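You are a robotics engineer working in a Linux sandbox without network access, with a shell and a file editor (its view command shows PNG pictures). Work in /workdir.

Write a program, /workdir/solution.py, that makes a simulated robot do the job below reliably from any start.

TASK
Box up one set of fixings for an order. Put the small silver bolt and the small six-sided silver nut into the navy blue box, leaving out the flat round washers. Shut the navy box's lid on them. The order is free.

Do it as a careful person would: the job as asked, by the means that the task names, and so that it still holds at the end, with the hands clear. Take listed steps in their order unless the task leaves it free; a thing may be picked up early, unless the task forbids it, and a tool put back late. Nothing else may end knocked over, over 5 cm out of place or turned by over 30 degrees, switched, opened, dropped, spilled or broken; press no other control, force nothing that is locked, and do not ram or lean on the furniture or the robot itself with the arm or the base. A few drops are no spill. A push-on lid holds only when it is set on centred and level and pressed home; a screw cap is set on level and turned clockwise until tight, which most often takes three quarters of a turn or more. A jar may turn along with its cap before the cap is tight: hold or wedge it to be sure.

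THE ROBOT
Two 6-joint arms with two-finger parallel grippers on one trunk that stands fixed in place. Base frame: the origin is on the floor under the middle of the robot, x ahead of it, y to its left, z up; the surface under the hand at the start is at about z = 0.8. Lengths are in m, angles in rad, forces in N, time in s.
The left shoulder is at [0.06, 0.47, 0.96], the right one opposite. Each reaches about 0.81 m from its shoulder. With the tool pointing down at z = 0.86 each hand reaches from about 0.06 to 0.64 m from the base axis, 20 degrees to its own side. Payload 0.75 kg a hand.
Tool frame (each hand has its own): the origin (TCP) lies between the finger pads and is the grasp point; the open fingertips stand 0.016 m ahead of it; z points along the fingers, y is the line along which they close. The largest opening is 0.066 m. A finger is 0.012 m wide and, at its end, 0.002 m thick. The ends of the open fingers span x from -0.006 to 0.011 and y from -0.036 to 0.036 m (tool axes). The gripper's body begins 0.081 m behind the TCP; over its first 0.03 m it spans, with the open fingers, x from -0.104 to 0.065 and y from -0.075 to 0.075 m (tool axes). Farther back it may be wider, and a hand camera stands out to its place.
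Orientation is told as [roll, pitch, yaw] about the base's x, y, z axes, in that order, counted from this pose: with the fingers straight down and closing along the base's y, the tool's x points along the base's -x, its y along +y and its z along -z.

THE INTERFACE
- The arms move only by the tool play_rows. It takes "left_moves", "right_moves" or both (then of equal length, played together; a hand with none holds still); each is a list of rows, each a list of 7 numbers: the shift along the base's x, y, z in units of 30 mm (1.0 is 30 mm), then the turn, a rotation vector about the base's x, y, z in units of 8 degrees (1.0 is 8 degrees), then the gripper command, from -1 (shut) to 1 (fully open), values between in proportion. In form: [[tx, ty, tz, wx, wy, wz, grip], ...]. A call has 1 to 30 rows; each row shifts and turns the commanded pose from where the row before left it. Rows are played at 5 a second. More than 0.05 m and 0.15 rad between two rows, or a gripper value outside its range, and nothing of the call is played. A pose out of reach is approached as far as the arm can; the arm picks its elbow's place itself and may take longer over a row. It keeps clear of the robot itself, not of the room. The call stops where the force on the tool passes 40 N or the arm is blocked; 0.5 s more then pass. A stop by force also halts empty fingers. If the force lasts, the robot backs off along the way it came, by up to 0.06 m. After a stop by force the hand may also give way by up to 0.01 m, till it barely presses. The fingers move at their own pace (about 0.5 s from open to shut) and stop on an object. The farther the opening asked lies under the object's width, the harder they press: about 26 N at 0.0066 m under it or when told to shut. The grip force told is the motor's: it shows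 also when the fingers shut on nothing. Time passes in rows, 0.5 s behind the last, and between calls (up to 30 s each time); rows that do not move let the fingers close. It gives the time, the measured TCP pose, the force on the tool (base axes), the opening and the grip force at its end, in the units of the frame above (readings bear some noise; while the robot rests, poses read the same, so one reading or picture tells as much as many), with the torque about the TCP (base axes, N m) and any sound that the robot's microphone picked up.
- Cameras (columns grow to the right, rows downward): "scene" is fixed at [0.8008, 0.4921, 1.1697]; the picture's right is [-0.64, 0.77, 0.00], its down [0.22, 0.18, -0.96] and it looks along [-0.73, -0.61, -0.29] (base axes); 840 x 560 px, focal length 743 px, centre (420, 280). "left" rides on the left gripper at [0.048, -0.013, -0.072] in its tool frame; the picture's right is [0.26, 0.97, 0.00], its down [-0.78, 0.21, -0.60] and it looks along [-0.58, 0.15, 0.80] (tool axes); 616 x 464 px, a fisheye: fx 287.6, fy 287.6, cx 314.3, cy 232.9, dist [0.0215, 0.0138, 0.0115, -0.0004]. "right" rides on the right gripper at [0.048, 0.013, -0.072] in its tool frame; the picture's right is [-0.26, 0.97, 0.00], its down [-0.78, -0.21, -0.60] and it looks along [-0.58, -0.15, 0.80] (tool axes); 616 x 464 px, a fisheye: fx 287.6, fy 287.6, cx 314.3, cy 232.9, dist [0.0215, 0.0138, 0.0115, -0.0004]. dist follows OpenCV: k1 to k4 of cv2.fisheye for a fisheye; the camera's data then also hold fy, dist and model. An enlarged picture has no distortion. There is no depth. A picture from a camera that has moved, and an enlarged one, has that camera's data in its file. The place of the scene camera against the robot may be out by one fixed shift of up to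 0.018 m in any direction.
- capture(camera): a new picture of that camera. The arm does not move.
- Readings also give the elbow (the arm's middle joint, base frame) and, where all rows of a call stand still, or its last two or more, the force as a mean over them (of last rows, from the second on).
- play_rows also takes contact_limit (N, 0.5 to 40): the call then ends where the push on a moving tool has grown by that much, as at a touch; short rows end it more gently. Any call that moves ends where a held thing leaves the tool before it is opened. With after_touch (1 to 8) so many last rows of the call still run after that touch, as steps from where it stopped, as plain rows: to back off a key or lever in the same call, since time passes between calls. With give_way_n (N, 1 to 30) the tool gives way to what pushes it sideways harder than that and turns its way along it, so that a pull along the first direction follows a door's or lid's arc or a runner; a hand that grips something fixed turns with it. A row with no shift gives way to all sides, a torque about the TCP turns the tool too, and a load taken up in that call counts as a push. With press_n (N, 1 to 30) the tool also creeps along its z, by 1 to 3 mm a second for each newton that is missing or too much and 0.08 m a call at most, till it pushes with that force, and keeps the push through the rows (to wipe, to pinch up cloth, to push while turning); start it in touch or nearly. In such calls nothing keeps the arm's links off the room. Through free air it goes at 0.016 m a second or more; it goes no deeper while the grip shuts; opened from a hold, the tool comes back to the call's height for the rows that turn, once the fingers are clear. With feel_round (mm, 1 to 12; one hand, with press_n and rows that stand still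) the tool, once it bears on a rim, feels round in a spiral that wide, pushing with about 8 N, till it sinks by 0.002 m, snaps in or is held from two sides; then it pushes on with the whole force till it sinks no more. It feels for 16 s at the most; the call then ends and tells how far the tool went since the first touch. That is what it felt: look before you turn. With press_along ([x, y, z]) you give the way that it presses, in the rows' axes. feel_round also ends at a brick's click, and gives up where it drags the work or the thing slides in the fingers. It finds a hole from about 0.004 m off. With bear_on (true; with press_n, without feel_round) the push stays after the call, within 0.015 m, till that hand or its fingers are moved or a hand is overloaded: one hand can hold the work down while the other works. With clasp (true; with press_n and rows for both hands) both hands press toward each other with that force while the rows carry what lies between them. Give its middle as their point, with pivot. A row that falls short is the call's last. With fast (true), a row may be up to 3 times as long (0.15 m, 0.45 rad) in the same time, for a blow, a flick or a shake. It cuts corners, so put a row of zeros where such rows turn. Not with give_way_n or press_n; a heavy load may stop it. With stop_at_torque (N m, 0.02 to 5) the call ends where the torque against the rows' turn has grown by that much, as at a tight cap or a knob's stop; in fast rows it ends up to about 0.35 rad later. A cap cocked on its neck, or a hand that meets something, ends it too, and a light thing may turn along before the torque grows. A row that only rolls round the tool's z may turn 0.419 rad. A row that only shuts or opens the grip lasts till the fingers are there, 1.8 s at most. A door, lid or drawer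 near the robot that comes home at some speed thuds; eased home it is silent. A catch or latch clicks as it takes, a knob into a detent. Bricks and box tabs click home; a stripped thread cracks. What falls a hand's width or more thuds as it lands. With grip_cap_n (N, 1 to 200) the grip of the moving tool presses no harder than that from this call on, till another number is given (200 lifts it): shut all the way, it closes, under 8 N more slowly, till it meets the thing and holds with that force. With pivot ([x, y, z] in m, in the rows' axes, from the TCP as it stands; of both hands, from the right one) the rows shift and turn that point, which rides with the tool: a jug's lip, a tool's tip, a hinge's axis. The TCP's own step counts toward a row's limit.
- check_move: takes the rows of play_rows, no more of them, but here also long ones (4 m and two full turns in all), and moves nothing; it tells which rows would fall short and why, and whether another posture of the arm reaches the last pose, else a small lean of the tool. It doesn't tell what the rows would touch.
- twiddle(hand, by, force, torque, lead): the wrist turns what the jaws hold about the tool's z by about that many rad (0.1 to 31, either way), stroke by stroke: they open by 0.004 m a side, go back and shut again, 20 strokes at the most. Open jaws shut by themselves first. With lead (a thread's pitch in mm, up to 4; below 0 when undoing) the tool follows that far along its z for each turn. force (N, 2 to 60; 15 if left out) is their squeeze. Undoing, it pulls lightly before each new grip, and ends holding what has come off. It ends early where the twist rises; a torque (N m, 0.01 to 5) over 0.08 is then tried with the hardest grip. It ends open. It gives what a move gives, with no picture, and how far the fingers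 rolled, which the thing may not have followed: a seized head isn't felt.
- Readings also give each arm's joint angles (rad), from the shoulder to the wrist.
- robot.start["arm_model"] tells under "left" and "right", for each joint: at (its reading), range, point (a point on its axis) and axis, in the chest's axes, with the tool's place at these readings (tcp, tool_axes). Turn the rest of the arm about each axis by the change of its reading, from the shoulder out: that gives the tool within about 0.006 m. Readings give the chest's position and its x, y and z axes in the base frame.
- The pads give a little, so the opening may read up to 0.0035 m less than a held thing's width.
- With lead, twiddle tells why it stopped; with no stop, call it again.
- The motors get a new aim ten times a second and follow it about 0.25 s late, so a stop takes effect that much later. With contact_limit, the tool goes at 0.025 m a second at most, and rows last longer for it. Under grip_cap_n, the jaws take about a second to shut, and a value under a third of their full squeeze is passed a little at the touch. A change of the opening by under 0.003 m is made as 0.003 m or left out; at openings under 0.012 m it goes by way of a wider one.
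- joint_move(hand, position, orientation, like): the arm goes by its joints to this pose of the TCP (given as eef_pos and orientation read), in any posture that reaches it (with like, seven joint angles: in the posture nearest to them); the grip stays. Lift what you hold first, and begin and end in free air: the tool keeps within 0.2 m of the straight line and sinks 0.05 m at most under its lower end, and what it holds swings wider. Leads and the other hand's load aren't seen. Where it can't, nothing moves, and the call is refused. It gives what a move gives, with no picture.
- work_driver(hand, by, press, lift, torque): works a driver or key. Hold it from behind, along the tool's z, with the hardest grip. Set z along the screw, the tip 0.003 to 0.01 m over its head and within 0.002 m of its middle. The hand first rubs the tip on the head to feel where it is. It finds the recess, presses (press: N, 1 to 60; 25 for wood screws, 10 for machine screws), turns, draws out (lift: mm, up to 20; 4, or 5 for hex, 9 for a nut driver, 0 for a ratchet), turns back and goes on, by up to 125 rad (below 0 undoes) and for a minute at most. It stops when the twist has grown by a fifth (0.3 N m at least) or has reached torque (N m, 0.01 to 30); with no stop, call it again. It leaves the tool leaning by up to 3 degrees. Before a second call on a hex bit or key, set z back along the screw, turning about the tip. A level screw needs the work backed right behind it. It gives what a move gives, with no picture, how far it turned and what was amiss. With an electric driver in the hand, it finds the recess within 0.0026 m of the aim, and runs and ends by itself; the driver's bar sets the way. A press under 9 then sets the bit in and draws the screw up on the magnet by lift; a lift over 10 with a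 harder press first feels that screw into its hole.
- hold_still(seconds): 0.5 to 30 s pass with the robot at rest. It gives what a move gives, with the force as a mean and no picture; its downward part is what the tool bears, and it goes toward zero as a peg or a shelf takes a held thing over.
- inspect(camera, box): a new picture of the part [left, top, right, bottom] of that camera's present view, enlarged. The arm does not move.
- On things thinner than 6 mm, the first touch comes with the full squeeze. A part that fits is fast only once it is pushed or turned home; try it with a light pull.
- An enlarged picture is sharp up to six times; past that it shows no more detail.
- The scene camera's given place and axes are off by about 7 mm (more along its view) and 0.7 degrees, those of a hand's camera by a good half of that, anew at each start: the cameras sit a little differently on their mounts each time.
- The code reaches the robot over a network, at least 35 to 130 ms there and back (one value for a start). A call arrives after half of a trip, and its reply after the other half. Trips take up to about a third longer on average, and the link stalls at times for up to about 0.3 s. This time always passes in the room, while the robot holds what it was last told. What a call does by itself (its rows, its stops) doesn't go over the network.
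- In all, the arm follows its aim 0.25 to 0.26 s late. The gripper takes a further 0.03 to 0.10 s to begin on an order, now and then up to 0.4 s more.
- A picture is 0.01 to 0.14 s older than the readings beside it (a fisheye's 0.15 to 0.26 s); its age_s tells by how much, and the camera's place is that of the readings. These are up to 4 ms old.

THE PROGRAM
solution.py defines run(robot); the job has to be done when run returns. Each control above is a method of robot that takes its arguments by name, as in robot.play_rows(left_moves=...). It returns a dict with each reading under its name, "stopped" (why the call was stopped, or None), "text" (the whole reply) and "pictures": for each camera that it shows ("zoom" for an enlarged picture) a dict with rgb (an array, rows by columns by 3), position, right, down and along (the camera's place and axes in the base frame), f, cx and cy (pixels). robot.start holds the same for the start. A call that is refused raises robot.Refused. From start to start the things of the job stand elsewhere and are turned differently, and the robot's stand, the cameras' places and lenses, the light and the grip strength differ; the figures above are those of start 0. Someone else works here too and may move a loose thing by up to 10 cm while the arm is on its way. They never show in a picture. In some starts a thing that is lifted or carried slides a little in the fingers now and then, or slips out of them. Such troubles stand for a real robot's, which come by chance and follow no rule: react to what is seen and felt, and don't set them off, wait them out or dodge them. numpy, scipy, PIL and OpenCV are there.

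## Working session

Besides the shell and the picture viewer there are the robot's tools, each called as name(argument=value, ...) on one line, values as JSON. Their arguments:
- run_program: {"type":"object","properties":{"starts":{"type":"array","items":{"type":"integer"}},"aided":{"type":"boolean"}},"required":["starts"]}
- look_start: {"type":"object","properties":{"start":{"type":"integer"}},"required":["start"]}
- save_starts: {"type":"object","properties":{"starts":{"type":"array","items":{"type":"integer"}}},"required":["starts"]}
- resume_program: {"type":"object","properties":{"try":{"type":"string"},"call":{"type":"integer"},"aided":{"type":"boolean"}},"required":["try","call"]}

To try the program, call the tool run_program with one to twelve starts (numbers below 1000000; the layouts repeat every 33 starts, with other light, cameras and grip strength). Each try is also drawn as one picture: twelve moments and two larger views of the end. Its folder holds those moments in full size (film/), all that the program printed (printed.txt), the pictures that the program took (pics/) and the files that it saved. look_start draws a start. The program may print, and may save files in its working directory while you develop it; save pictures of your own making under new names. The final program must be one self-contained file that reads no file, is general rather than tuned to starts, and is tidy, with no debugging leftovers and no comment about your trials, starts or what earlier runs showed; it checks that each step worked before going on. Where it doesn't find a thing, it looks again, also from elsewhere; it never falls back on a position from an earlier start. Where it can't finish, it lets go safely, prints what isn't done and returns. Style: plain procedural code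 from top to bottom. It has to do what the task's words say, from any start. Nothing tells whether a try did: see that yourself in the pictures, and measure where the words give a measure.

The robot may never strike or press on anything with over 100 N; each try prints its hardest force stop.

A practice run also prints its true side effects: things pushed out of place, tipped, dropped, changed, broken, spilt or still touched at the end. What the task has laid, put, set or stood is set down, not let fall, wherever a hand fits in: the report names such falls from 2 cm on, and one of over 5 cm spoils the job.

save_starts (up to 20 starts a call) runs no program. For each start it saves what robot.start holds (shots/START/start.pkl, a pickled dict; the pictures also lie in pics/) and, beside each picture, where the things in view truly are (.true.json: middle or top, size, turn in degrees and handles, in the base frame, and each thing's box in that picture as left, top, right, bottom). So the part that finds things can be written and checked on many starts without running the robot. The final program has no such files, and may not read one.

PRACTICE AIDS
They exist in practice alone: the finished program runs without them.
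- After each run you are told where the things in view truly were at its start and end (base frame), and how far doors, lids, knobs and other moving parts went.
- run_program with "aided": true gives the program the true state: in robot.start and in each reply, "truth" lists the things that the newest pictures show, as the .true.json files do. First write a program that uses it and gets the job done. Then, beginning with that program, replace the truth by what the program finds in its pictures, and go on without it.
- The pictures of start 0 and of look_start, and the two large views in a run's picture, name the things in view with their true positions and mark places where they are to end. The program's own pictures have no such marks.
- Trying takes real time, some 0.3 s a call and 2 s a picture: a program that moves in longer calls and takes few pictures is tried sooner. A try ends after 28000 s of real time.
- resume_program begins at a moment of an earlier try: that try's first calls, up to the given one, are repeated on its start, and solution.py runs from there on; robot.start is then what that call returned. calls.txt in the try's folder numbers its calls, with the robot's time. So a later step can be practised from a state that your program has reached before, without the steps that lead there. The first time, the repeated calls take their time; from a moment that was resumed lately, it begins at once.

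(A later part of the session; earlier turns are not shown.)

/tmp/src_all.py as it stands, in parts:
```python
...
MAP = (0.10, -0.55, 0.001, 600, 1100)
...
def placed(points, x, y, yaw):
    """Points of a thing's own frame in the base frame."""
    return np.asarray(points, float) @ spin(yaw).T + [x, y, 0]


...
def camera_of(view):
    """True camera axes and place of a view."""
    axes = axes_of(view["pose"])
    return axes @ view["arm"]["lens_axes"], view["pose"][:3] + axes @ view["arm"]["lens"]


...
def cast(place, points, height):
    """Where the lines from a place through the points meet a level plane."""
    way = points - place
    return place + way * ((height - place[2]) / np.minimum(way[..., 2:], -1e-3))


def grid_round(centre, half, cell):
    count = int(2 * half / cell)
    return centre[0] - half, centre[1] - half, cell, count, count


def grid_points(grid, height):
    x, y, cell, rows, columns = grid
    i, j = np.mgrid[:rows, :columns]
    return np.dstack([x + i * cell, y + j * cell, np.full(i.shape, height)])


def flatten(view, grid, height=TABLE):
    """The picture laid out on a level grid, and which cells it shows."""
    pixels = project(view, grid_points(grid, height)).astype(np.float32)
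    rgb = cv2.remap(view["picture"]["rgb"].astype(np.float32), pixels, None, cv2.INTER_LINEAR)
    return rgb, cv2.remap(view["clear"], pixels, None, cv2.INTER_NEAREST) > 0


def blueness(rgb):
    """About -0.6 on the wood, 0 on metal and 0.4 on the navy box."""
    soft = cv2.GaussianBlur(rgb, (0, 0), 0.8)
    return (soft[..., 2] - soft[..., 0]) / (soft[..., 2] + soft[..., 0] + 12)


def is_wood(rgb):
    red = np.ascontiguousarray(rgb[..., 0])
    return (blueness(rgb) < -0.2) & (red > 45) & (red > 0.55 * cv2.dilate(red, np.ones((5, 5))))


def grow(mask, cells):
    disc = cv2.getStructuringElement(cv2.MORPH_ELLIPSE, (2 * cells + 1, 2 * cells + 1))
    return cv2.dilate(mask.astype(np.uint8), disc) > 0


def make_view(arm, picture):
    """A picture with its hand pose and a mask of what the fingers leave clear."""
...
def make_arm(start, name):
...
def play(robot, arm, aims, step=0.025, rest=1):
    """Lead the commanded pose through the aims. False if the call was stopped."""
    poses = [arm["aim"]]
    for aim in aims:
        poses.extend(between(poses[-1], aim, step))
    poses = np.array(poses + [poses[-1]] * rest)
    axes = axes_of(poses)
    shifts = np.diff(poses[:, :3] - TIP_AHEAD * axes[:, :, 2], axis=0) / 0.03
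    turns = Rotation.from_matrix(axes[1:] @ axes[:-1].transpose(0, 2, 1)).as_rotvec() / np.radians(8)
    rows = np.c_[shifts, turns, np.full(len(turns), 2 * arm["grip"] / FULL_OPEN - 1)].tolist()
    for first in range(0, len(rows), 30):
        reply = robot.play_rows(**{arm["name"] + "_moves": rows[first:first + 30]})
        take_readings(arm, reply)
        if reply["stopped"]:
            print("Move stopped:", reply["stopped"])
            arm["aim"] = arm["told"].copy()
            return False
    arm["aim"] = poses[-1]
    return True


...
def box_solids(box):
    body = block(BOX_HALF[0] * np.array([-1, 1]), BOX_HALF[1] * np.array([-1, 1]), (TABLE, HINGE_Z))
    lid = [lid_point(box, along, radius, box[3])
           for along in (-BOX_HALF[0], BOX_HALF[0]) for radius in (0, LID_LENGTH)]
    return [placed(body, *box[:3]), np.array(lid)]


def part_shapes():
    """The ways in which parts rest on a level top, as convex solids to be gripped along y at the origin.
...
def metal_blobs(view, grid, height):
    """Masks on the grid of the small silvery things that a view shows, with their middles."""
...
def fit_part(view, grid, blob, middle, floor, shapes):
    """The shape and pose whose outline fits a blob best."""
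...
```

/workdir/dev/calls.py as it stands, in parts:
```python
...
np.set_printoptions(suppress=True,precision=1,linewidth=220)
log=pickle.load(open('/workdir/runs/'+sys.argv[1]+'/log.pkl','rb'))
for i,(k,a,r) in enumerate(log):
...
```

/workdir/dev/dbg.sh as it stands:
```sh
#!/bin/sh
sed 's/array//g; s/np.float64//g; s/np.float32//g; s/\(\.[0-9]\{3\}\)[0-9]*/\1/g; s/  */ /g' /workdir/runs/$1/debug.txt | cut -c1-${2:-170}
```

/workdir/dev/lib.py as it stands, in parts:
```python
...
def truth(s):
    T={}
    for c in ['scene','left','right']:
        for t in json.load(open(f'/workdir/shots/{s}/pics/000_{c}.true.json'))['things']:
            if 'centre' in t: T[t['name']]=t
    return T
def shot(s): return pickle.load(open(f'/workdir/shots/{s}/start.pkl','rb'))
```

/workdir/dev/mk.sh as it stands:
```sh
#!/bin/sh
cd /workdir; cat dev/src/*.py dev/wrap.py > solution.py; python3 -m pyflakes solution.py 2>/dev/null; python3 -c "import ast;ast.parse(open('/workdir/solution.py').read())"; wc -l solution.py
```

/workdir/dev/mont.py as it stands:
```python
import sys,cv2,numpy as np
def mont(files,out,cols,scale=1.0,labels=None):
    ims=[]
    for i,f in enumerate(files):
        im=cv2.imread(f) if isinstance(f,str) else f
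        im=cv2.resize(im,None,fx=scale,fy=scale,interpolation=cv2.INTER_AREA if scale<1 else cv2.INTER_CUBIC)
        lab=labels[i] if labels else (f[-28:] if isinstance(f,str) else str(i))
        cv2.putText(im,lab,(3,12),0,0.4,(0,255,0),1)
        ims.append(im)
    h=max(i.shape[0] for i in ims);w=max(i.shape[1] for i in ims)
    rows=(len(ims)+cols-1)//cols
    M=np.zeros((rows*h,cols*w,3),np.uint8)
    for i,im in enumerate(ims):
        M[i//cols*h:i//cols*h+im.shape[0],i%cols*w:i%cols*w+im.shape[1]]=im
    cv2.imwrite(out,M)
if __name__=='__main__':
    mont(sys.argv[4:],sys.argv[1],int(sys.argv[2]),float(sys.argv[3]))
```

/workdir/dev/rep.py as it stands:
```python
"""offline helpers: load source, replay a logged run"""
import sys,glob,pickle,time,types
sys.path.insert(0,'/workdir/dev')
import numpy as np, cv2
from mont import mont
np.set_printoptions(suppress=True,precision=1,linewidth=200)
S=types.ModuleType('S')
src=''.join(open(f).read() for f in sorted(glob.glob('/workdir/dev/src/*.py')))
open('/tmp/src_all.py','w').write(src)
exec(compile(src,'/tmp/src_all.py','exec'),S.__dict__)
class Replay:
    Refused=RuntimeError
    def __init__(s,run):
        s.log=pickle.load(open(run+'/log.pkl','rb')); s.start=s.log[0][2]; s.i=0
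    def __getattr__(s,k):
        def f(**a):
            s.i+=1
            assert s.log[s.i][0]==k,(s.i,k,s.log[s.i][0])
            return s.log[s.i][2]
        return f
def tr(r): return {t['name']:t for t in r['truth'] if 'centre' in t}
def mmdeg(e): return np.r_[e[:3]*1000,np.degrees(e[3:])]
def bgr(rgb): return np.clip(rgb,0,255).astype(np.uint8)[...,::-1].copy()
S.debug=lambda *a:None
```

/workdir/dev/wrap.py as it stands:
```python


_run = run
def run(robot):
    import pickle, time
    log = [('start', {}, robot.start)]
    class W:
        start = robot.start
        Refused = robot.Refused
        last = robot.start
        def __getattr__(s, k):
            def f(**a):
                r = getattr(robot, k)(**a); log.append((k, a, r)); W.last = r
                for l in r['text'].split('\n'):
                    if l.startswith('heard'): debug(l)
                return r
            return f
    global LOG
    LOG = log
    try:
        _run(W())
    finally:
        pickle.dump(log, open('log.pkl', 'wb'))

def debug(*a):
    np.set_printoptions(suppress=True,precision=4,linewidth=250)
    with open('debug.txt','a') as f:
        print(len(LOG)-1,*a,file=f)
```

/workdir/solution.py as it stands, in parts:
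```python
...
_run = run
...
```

```bash
cd /workdir; sed -n 30,60p dev/lib.py; cat > /tmp/a.py <<'E'
import sys; sys.path.insert(0,'/workdir/dev')
from rep import *
from lib import truth,shot
import os
ims=[];rows=[]
for s in sorted(map(int,os.listdir('shots'))):
    st=shot(s); T=truth(s)
    b=T['navy box']; box=np.array([*b['centre'][:2],np.radians(b['yaw']),np.radians(110)])
    bo=np.array(T['bolt']['centre'][:2])-[0.4,0.09]
    for n in S.SIDE:
        a=S.make_arm(st,n); v=S.make_view(a,st['pictures'][n])
        rgb,sh=S.flatten(v,S.MAP); P=S.grid_points(S.MAP,0.8)
        m=np.zeros(sh.shape,np.uint8); pl=S.camera_of(v)[1]
        for so in S.box_solids(box):
            c=((S.cast(pl,so,0.8)[:,:2]-S.MAP[:2])*1000)[:,::-1].astype(np.int32); cv2.fillConvexPoly(m,cv2.convexHull(c),1)
        wood=S.is_wood(rgb)
        sh=~S.grow(~sh,15)
        bm=~S.grow(m==0,20)&sh&~S.grow(wood,4)
        mm=(P[...,0]>0.51+bo[0])&(P[...,0]<0.58+bo[0])&(P[...,1]>-0.23+bo[1])&(P[...,1]<-0.04+bo[1])&sh&~S.grow(m,25)&~S.grow(wood,4)
        if n=='right': ims.append(bgr(st['pictures'][n]['rgb']))
        bl=S.blueness(rgb); soft=cv2.GaussianBlur(rgb,(0,0),0.8)
        navy=(bl>0.3)&(rgb[...,1]>1.45*rgb[...,0])&(rgb[...,0]<70)
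        rows.append((s,n,np.median(rgb[wood&sh],0),soft[bm][::7],soft[mm][::7],navy[bm].mean() if bm.sum()>500 else np.nan,navy[mm].mean() if mm.sum()>500 else np.nan))
pickle.dump(rows,open('/tmp/col.pkl','wb'))
np.set_printoptions(precision=2)
print('box navy share',np.sort([r[5] for r in rows])[:30])
print('mat navy share',np.sort([-r[6] for r in rows])[:40])
W=np.array([r[2] for r in rows]); print(np.percentile(W,[0,10,50,90,100],axis=0))
ims=[cv2.resize(i,None,fx=0.3,fy=0.3,interpolation=cv2.INTER_AREA) for i in ims]
cv2.imwrite('/tmp/o.png',np.vstack([np.hstack(ims[i:i+10]) for i in range(0,60,10)]))
E
python3 /tmp/a.py
```

```text
    T={}
    for c in ['scene','left','right']:
        for t in json.load(open(f'/workdir/shots/{s}/pics/000_{c}.true.json'))['things']:
            if 'centre' in t: T[t['name']]=t
    return T
def shot(s): return pickle.load(open(f'/workdir/shots/{s}/start.pkl','rb'))
box navy share [0.25 0.32 0.37 0.41 0.44 0.44 0.46 0.47 0.48 0.5  0.52 0.53 0.54 0.54 0.6  0.62 0.62 0.63 0.64 0.64 0.65 0.66 0.68 0.69 0.7  0.71 0.72 0.73 0.73 0.76]
mat navy share [-0.05 -0.02 -0.   -0.   -0.   -0.   -0.   -0.   -0.   -0.   -0.   -0.   -0.   -0.   -0.   -0.   -0.   -0.   -0.   -0.   -0.   -0.   -0.   -0.   -0.   -0.   -0.   -0.   -0.   -0.   -0.   -0.   -0.
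 -0.   -0.   -0.   -0.   -0.   -0.   -0.  ]
[[157.68 109.47  27.06]
 [184.18 126.88  35.57]
 [215.75 147.29  44.98]
 [248.93 178.76  70.22]
 [254.54 214.94  90.46]]
```

View /tmp/o.png

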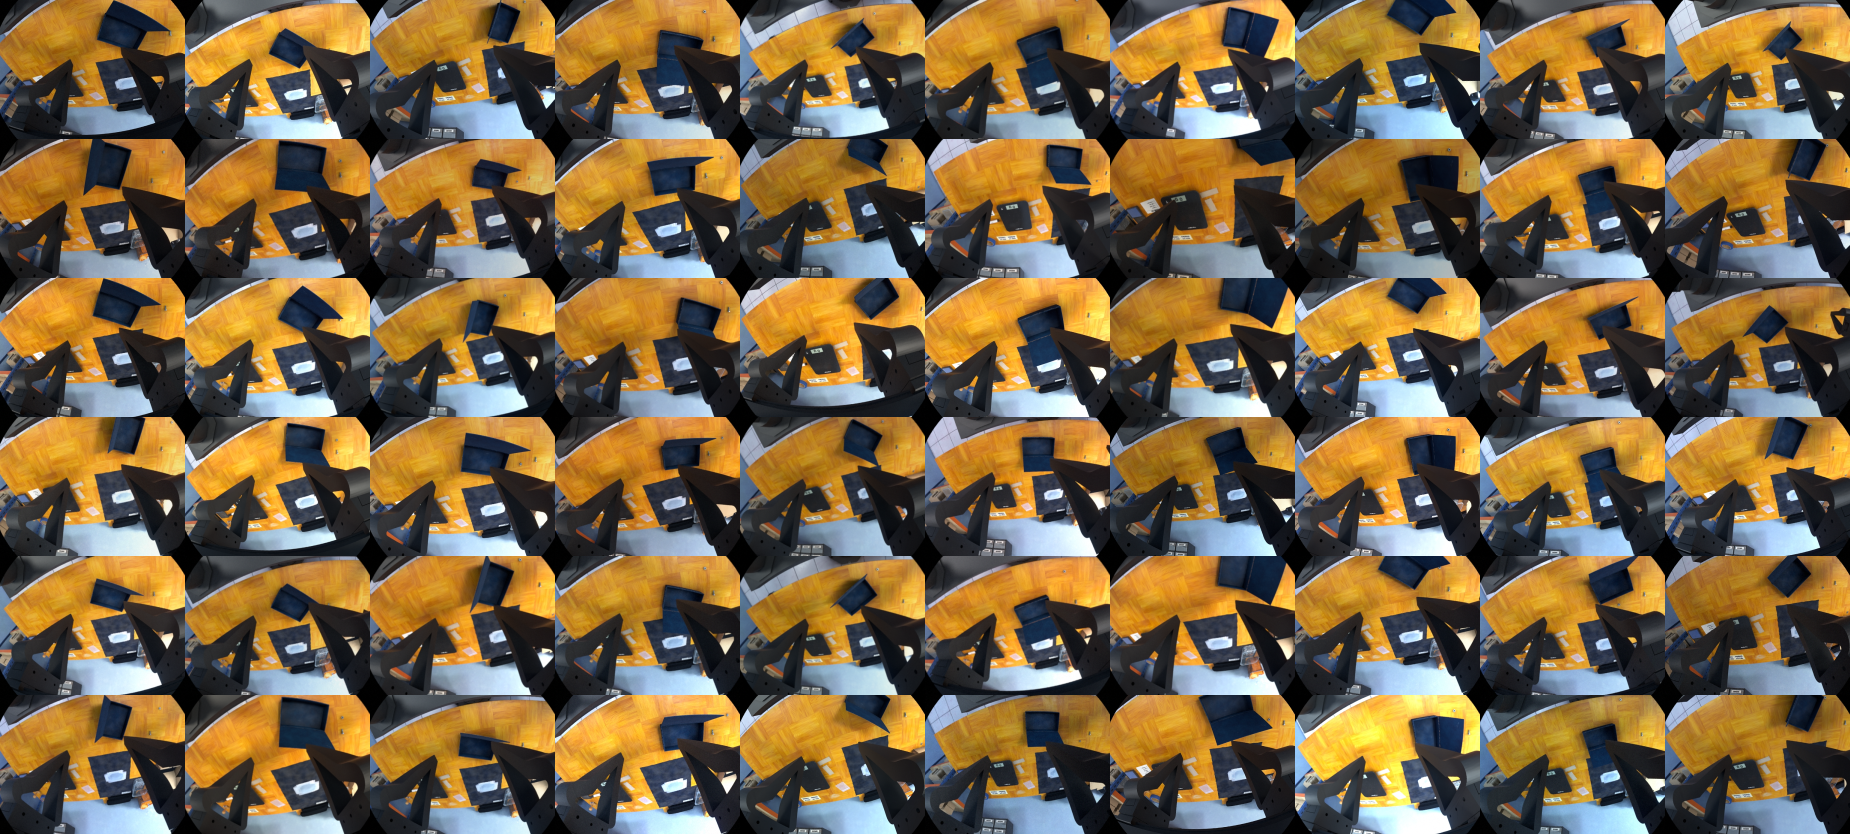

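```bash
cd /workdir; cat > dev/summ.py <<'E'
import sys,re,glob; sys.path.insert(0,'/workdir/dev')
from rep import *
def clean(l): return re.sub(r' +',' ',re.sub(r'(\.\d{3})\d*',r'\1',re.sub(r'array|np.float\d\d','',l))).strip()
for run in sorted(glob.glob('/workdir/runs/'+sys.argv[1]+'_start*'),key=lambda r:int(r.split('start')[1])):
    out=[]
    for l in open(run+'/debug.txt'):
        l=clean(l); w=l.split(' '); nums=[float(x) for x in re.findall(r'-?\d+\.?\d*',l)]
        if w[1]=='box' and w[2]=='check':
            if nums[-2]>=6 or nums[-1]<0: out.append(f'{w[0]}:BOXCHK({nums[-2]},{nums[-1]:.2f})')
        elif w[1]=='box': out.append(f'{w[0]}:box{nums[-1]:.2f}/{nums[-2]:.2f}')
        elif w[1] in('left','right'): out.append(f'| {w[0]}:{w[1][0].upper()} c{nums[-1]:.1f} {"" if w[-1]=="True" else "relay"}')
        elif w[1]=='parts': out.append('['+' '.join(k[0]+p[0]+':'+f[1:] for k,p,f in re.findall(r"\('(\w+)', (\d+),.*?\), ([\d.]+)\)",l))+']')
        elif w[1]=='down': out.append('down(%.0f,%.0f,%.1f)'%tuple(nums[1:4]))
        elif w[1]=='opening': out.append('o%.0f'%(nums[1]*1000))
        elif w[1]=='drop': out.append(f'drop c{nums[-1]:.1f}')
        elif w[1]=='set': out.append('set(%.0f,%.0f,%.0f)'%tuple(nums[1:4]))
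        elif w[1]=='lid': out.append('lid(%.0f,%.0f,%.0f)'%tuple(nums[1:4]))
        elif w[1] in('hand','spots','leads'): pass
        else: out.append('<'+l[:70]+'>')
    print(run.split('/')[-1],' '.join(out))
    # unexplained jumps
    log=pickle.load(open(run+'/log.pkl','rb')); last={}; ev=[]
    for i,(k,a,r) in enumerate(log):
        T=tr(r) if 'truth' in r and k!='play_rows' else {}
        for n in('bolt','nut','navy box'):
            if n in T:
                c=np.array(T[n]['centre'])
                if n not in last or np.linalg.norm(c-last[n])>(0.002 if n=='navy box' else 0.008): ev.append(f"{i}:{n[-3:]}{(c*1000).round().astype(int).tolist()}".replace(' ','')); last[n]=c
    if len(sys.argv)>2: print('    ',*ev)
E
python3 dev/summ.py 009 t | cut -c1-900
```

```text
009_start0 16:box0.85/1.90 [] [n6:.9] | 25:L c0.2  [n6:.89] [n6:.87] down(1,1,0.2) o9 drop c3.0 set(-2,-1,-0) [n6:.87] [b1:.87] | 81:L c0.0 relay [b1:.83] [b1:.59] down(1,-1,-0.3) o4 drop c0.2 set(-0,1,0) [n6:.87] [b1:.88] | 130:R c0.1  [b1:.86] [b1:.92] down(-1,1,2.4) o4 drop c0.3 set(-0,-0,-2) [b1:.75 n6:.85] lid(3,2,-0) 201:box0.92/0.00
     0:olt[400,140,804] 0:nut[223,201,802] 0:box[372,-74,818] 52:nut[389,-51,861] 75:nut[394,-62,806] 106:olt[243,74,858] 124:olt[238,66,805] 154:olt[356,-95,871] 170:olt[355,-101,809] 191:box[370,-77,818]
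009_start2 16:box0.94/1.90 [n1:.63] [n6:.92] [n6:.92] [b1:.89] | 30:L c0.1  [b1:.86] [b1:.61] down(-0,-0,1.1) o4 drop c1.9 set(0,3,-3) 68:BOXCHK(7.6,0.94) [b1:.71] [n6:.93] | 76:R c0.0  [n6:.94] [n6:.93] down(0,-0,1.6) o9 drop c0.1 set(-0,-0,-1) [n6:.95 b1:.7] <128 heard: thud> lid(2,3,2) 147:box0.94/0.00
     0:olt[400,90,804] 0:nut[293,-13,802] 0:box[375,-135,818] 53:olt[374,-132,862] 68:olt[383,-132,809] 68:box[371,-130,818] 100:nut[342,-119,849] 119:nut[348,-121,806] 137:box[369,-131,818]
009_start3 16:box0.90/1.89 [n1:.44] [n6:.93] | 25:R c0.1  [n6:.82] [n6:.79] down(-0,-1,0.5) o9 drop c0.3 set(-1,-1,-1) [n6:.84 n1:.41] [b1:.88] | 74:L c0.1  [b1:.84] [b1:.63] down(0,-1,0.5) o4 drop c0.7 set(-0,2,-2) [b1:.77 n6:.84 n1:.41] lid(0,1,-3) 149:box0.83/0.00
     0:olt[400,90,804] 0:nut[296,49,802] 0:box[407,-61,818] 50:nut[417,-41,845] 68:nut[424,-41,806] 100:olt[412,-83,861] 115:olt[410,-89,809]
009_start4 16:box0.88/1.90 [n1:.57] [n6:.91] | 24:R c0.0  [n6:.91] [n6:.91] down(-1,0,1.9) o9 drop c0.1 set(-0,-0,-2) [n6:.93] [b1:.89] | 68:L c0.0  [b1:.87] [b1:.65] down(-0,-0,0.6) o4 drop c1.8 set(-1,1,-0) [b1:.76 n6:.94] lid(2,1,1) 133:box0.93/0.00
     0:olt[450,140,804] 0:nut[281,-7,802] 0:box[385,-117,818] 46:nut[397,-138,852] 62:nut[402,-135,806] 91:olt[378,-115,859] 106:olt[376,-120,809] 123:box[380,-122,818]
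009_start6 16:box0.89/1.90 [n1:.51] [b1:.84] | 25:L c1.5  [b1:.79] [b1:.81] down(-0,-0,1.6) o4 drop c0.1 49:BOXCHK(7.9,0.93) drop c1.1 set(1,-0,-0) 69:BOXCHK(12.7,0.83) [b1:.64] 77:BOXCHK(15.3,0.79) 90:box0.91/1.91 [n6:.92] | 95:L c0.5  [n6:.9] [n6:.89] down(-1,1,0.1) o9 drop c0.3 121:BOXCHK(9.4,0.89) drop c1.9 set(-1,2,-1) 139:BOXCHK(14.3,0.85) [b1:.62 n6:.9] 146:BOXCHK(11.6,0.39) lid(0,-4,-2) 174:box0.91/0.00
     0:olt[400,90,804] 0:nut[470,61,802] 0:box[300,-10,818] 49:olt[280,-4,872] 53:olt[281,11,869] 69:olt[285,19,809] 121:nut[323,-11,869] 124:nut[316,-16,866] 139:nut[319,-15,806] 164:box[298,-8,818]
009_start7 16:box0.92/1.91 [] [n6:.96] | 25:R c2.8  [n6:.92] [n6:.9] down(0,-4,3.3) o8 drop c0.1 set(0,-0,-0) [n6:.96] [b1:.9] | 77:R c2.2  80:BOXCHK(0.0,-0.61) 94:box0.91/1.91 [n6:.96] [b1:.9] | 103:R c2.2  106:BOXCHK(0.0,-0.59) 120:box0.90/1.91 [n6:.96] [b1:.91] | 129:R c2.2  132:BOXCHK(0.0,-0.68) 146:box0.89/1.91 [n6:.96] [b1:.9] | 155:R c2.2  158:BOXCHK(0.0,-0.55) 172:box0.90/1.91 [n6:.95] [b1:.9] | 181:R c2.2  184:BOXCHK(0.0,-0.71) 198:box0.90/1.91 [n6:.96] [b1:.91] | 207:R c2.2  210:BOXCHK(0.0,-0.70) 224:box0.83/1.92 [n6:.96] [b1:.91] | 233:R c2.2  236:BOXCHK(0.0,-0.63) 250:box0.89/1.91 [n6:.96] [b1:.9] | 259:R c2.2  262:BOXCHK(0.0,-0.67) 276:box0.89/1.91 [n6:.96] [b1:.91] | 285:R c2.2  288:BOXCHK(0.0,-0.62) 302:box0.91/1.91 [n6:.96] [b1:.9] | 311:R c2.2  314:BOXCHK(0.0,-0.70) 328:box0.92/1.91 [n6:.95] [b1:.9] | 337:R c2.2  340:BOXCHK(0.0,-0.56) 354:box0.93/1.91 [n6:.95] [b1:.9] | 
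     0:olt[400,90,804] 0:nut[305,44,802] 0:box[290,-101,818] 57:nut[276,-127,862] 71:nut[271,-121,806]
```

```bash
cd /workdir; dev/dbg.sh 009_start6 150 | grep "box "; cat > dev/pics.py <<'E'
import sys; sys.path.insert(0,'/workdir/dev')
from rep import *
ims=[]; cache={}
cols=int(sys.argv[1]); size=int(sys.argv[2])
for a in sys.argv[3:]:
    run,i=a.split(':')
    if run not in cache: cache[run]=pickle.load(open('/workdir/runs/'+run+'/log.pkl','rb'))
    for j in i.split(','):
        p=list(cache[run][int(j)][2]['pictures'].values())[0]
        im=bgr(p['rgb']); s=size/max(im.shape); im=cv2.resize(im,None,fx=s,fy=s,interpolation=cv2.INTER_AREA)
        o=np.zeros((size,size,3),np.uint8); o[:im.shape[0],:im.shape[1]]=im; cv2.putText(o,run[4:]+':'+j,(4,size-6),0,0.5,(0,255,0),1); ims.append(o)
while len(ims)%cols: ims.append(ims[0]*0)
cv2.imwrite('/tmp/o.png',np.vstack([np.hstack(ims[i:i+cols]) for i in range(0,len(ims),cols)]))
E
dev/dbg.sh 009_start2 150 | grep "parts" | head -1;dev/dbg.sh 009_start4 150 | grep "parts" | head -1;  python3 dev/pics.py 3 560 009_start2:20,71 009_start6:49,69,72,77
```

```text
16 box [ 0.302 -0.006 -0.33 1.9 ] 0.887
19 box check [-2.5 -0.5] [0. 0.] 2.5 0.905
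24 box check [-1. 1.] [0. 0.] 1.4 0.824
27 box check [0. 1.] [0. 0.] 1.0 0.919
49 box check [1. 2.] [ 1.718 -20.626] 7.9 0.932
53 box check [-2. -1.5] [-0.429 0. ] 2.5 0.900
69 box check [2.5 9.5] [-0.859 10.313] 12.7 0.829
77 box check [-10. -8.] [-0.429 -9.740] 15.3 0.788
90 box afresh [ 0.302 -0.007 -0.322 1.91 ] 0.913
97 box check [-0.5 0. ] [0.859 0. ] 1.5 0.757
121 box check [-4.5 -1. ] [ -1.289 -18.334] 9.4 0.891
124 box check [2. 0.] [0. 0.] 2.0 0.912
139 box check [ 6. 10.] [1.289 9.740] 14.3 0.854
146 box check [ -1.5 -11.5] [0. 0.] 11.6 0.394
174 box afresh [ 0.298 -0.009 2.819 0. ] 0.910
20 parts [('nut', 180, ([ 0.343, -0.076, 0.804 ]), (0.9), 0.63)]
20 parts [('nut', 180, ([ 0.389, -0.049, 0.804 ]), (0.55), 0.57)]Traceback (most recent call last):
  File "/workdir/dev/pics.py", line 9, in <module>
    p=list(cache[run][int(j)][2]['pictures'].values())[0]
      ~~~~~~~~~~~~~~~~~~~~~~~~~~~~~~~~~~~~~~~~~~~~~~~~^^^
IndexError: list index out of range
```

View /tmp/o.png

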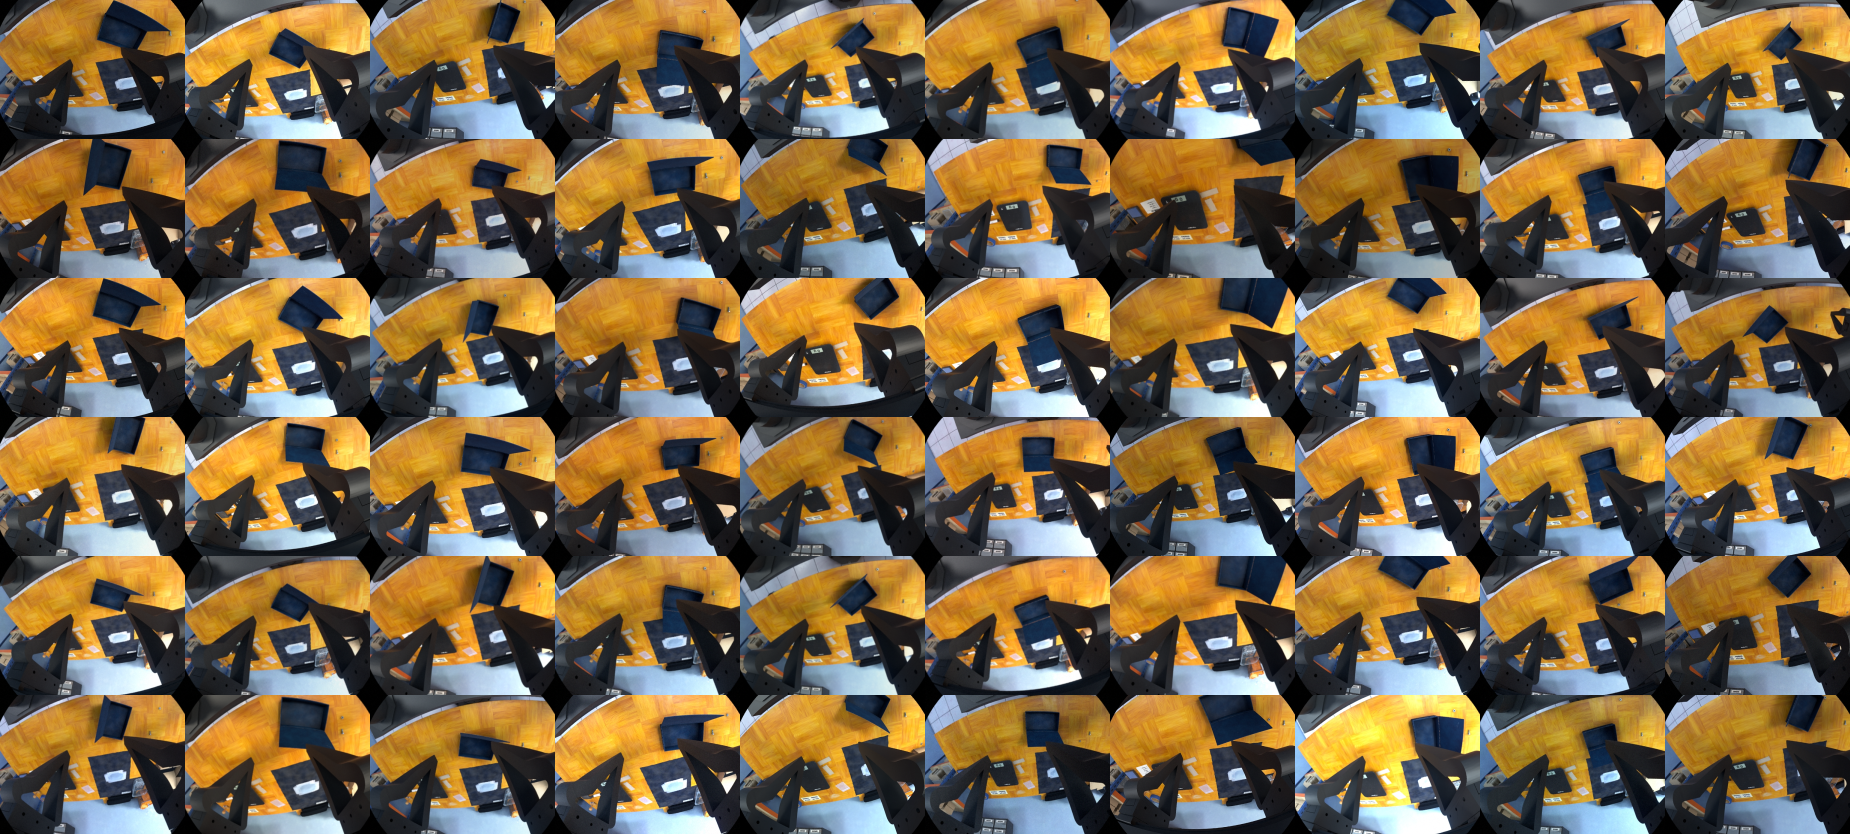

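```bash
cd /workdir; sed -i 's/        p=list(cache\[run\]\[int(j)\]/        while not cache[run][int(j)][2]["pictures"]: j=str(int(j)+1)\n        p=list(cache[run][int(j)]/' dev/pics.py; rm /tmp/o.png; python3 dev/pics.py 3 500 009_start2:20,72 009_start6:49,69,73,146 && echo ok
```

```text
ok
```

View /tmp/o.png

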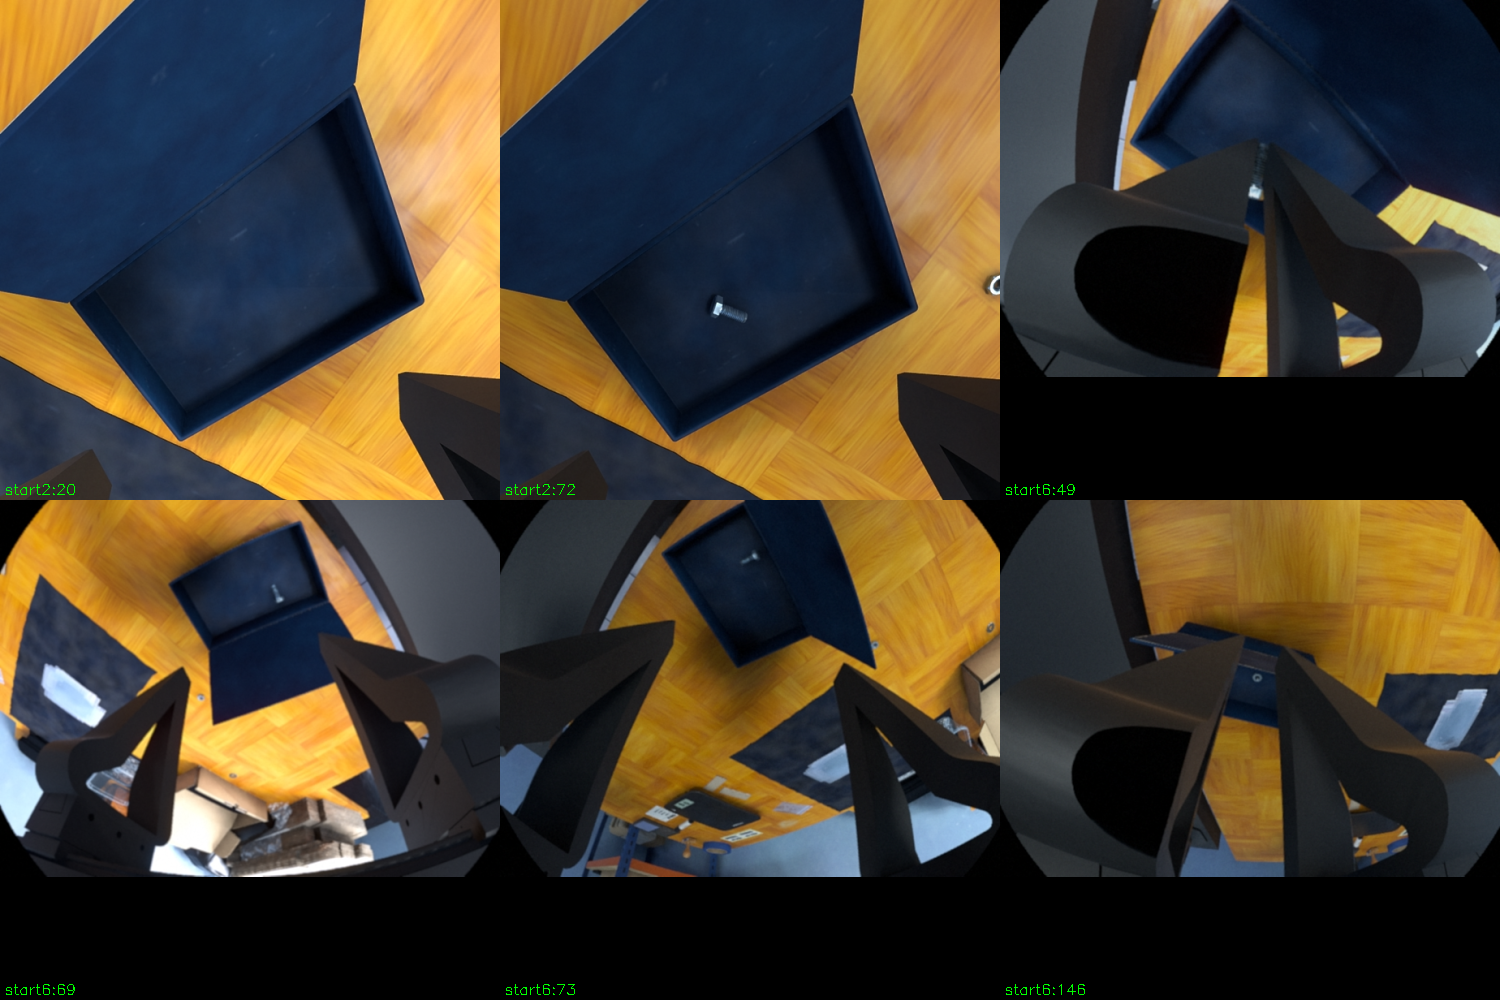

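```bash
cd /workdir; cat > dev/harvest.py <<'E'
"""replay runs with their own solution.py, store enlarged views"""
import sys,os; sys.path.insert(0,'/workdir/dev')
os.environ['OMP_NUM_THREADS']='1'; os.environ['OPENBLAS_NUM_THREADS']='1'
from rep import *
from multiprocessing import Pool
def one(run):
    if os.path.exists(run+'/zooms.pkl'): return
    M=types.ModuleType('M'); exec(open(run+'/solution.py').read(),M.__dict__); M.debug=lambda *a:None
    R=Replay(run); Z=[]; en=M.enlarge
    def enlarge(robot,view,point,half):
        v=en(robot,view,point,half); Z.append(dict(run=run,i=R.i,view={**v,'arm':dict(v['arm'])},centre=point,half=half,truth=tr(R.log[R.i][2]))); return v
    M.enlarge=enlarge
    try: M._run(R)
    except Exception as e: print(run,repr(e)[:100])
    pickle.dump(Z,open(run+'/zooms.pkl','wb')); print(run,len(Z))
if __name__=='__main__': Pool(4).map(one,sys.argv[1:])
E
nproc; time python3 dev/harvest.py runs/009_start*
```

```text
2
The bolt and the nut are in the box, and its lid is shut.
runs/009_start3 9
The bolt and the nut are in the box, and its lid is shut.
runs/009_start0 13
The bolt and the nut are in the box, and its lid is shut.
runs/009_start4 9
The bolt and the nut are in the box, and its lid is shut.
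runs/009_start6 9
The bolt and the nut are in the box, and its lid is shut.
runs/009_start2 11
runs/009_start7 RuntimeError('too many attempts have failed')
runs/009_start7 34
real	3m1.892s
user	4m36.007s
sys	0m14.983s
```

```bash
cd /workdir; cat >> dev/wrap.py <<'E'

_enlarge = enlarge
ZOOMS = []
def enlarge(robot, view, point, half):
    v = _enlarge(robot, view, point, half)
    ZOOMS.append(dict(i=len(LOG)-1, view={**v, 'arm': dict(v['arm'])}, centre=point, half=half,
                      truth={t['name']: t for t in LOG[-1][2].get('truth', []) if 'centre' in t}))
    return v
E
sed -i "s/        pickle.dump(log, open('log.pkl', 'wb'))/        pickle.dump(log, open('log.pkl', 'wb')); pickle.dump(ZOOMS, open('zooms.pkl', 'wb'))/" dev/wrap.py
cat > dev/t_seg.py <<'E'
import sys; sys.path.insert(0,'/workdir/dev')
from rep import *
mode=sys.argv[1]; tiles=[]; stats={}
for f in sorted(sum((glob.glob(f'/workdir/runs/{r}/zooms.pkl') for r in sys.argv[2:]),[])):
    Z=pickle.load(open(f,'rb'))[:16]
    for z in Z:
        if (z['half']>0.05)!=(mode=='box'): continue
        v,c=z['view'],z['centre']; grid=S.grid_round(c,z['half']+0.004,0.0002)
        rgb,sh=S.flatten(v,grid,c[2]+0.003); rgb[~sh]*=[1,0.5,1]
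        hit=set()
        def tile(mid,blob,p,lab):
            im=bgr(rgb*(1.6 if mode=='box' else 1))
            if p:
                cv2.drawContours(im,cv2.findContours(blob.astype(np.uint8),0,1)[0],-1,(0,0,255),1)
                for so in p['solids']:
                    q=(S.cast(S.camera_of(v)[1],S.placed(so,0,0,p['yaw'])+p['at'],c[2]+0.003)[:,:2]-grid[:2])/grid[2]
                    cv2.polylines(im,[cv2.convexHull(q[:,::-1].astype(np.int32))],True,(0,255,0),1)
            m=(mid-grid[:2])/grid[2]; t=cv2.getRectSubPix(im,(150,150),(float(m[1]),float(m[0])))
            cv2.putText(t,f"{f.split('start')[1].split('/')[0]}:{z['i']} {lab}",(2,12),0,0.4,(255,255,255),1); return t
        for blob,mid in S.metal_blobs(v,grid,c[2]+0.003):
            p=S.fit_part(v,grid,blob,mid,c[2],S.part_shapes())
            tk=[k for k in('bolt','nut','washer') if k in z['truth'] and np.linalg.norm(z['truth'][k]['centre'][:2]-mid)<0.014]
            hit|=set(tk); ok=p['kind'] in tk
            stats.setdefault((tk[0] if tk else 'none',p['kind'],p['period']),[]).append(round(float(p['fit']),2))
            tiles.append((p['fit'] if ok else -p['fit'],tile(mid,blob,p,f"{p['kind'][0]}{p['period']} {p['fit']:.2f}")))
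        for k in('bolt','nut'):
            if k in z['truth'] and k not in hit and abs(z['truth'][k]['centre'][:2]-c[:2]).max()<z['half']*0.7:
                stats.setdefault((k,'MISS'),[]).append(z['i']); tiles.append((-1,tile(np.array(z['truth'][k]['centre'][:2]),None,None,'MISS')))
for k in stats: print(k,len(stats[k]),sorted(stats[k])[:12],np.median(stats[k]))
ims=[t for _,t in sorted(tiles,key=lambda t:t[0])][:24]
while len(ims)%8: ims.append(ims[0]*0)
cv2.imwrite(f'/tmp/seg_{mode}.png',np.vstack([np.hstack(ims[i:i+8]) for i in range(0,len(ims),8)]))
E
python3 dev/t_seg.py box '009*' & python3 dev/t_seg.py wood '009*'; wait; python3 -c "
import cv2,numpy as np
cv2.imwrite('/tmp/o.png',cv2.resize(np.vstack([cv2.imread('/tmp/seg_box.png')[:300],cv2.imread('/tmp/seg_wood.png')[:300]]),None,fx=1.4,fy=1.4))"
```

```text
('nut', 'nut', 60) 20 [0.79, 0.82, 0.87, 0.89, 0.89, 0.9, 0.9, 0.9, 0.91, 0.91, 0.91, 0.92] 0.91
('bolt', 'bolt', 180) 24 [0.59, 0.61, 0.63, 0.65, 0.79, 0.81, 0.83, 0.84, 0.84, 0.86, 0.86, 0.87] 0.87
('nut', 'nut', 60) 15 [0.84, 0.84, 0.85, 0.87, 0.87, 0.9, 0.93, 0.94, 0.95, 0.95, 0.96, 0.96] 0.94
('bolt', 'bolt', 180) 7 [0.62, 0.64, 0.7, 0.71, 0.75, 0.76, 0.77] 0.71
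('none', 'nut', 180) 6 [0.41, 0.41, 0.44, 0.51, 0.57, 0.63] 0.475
```

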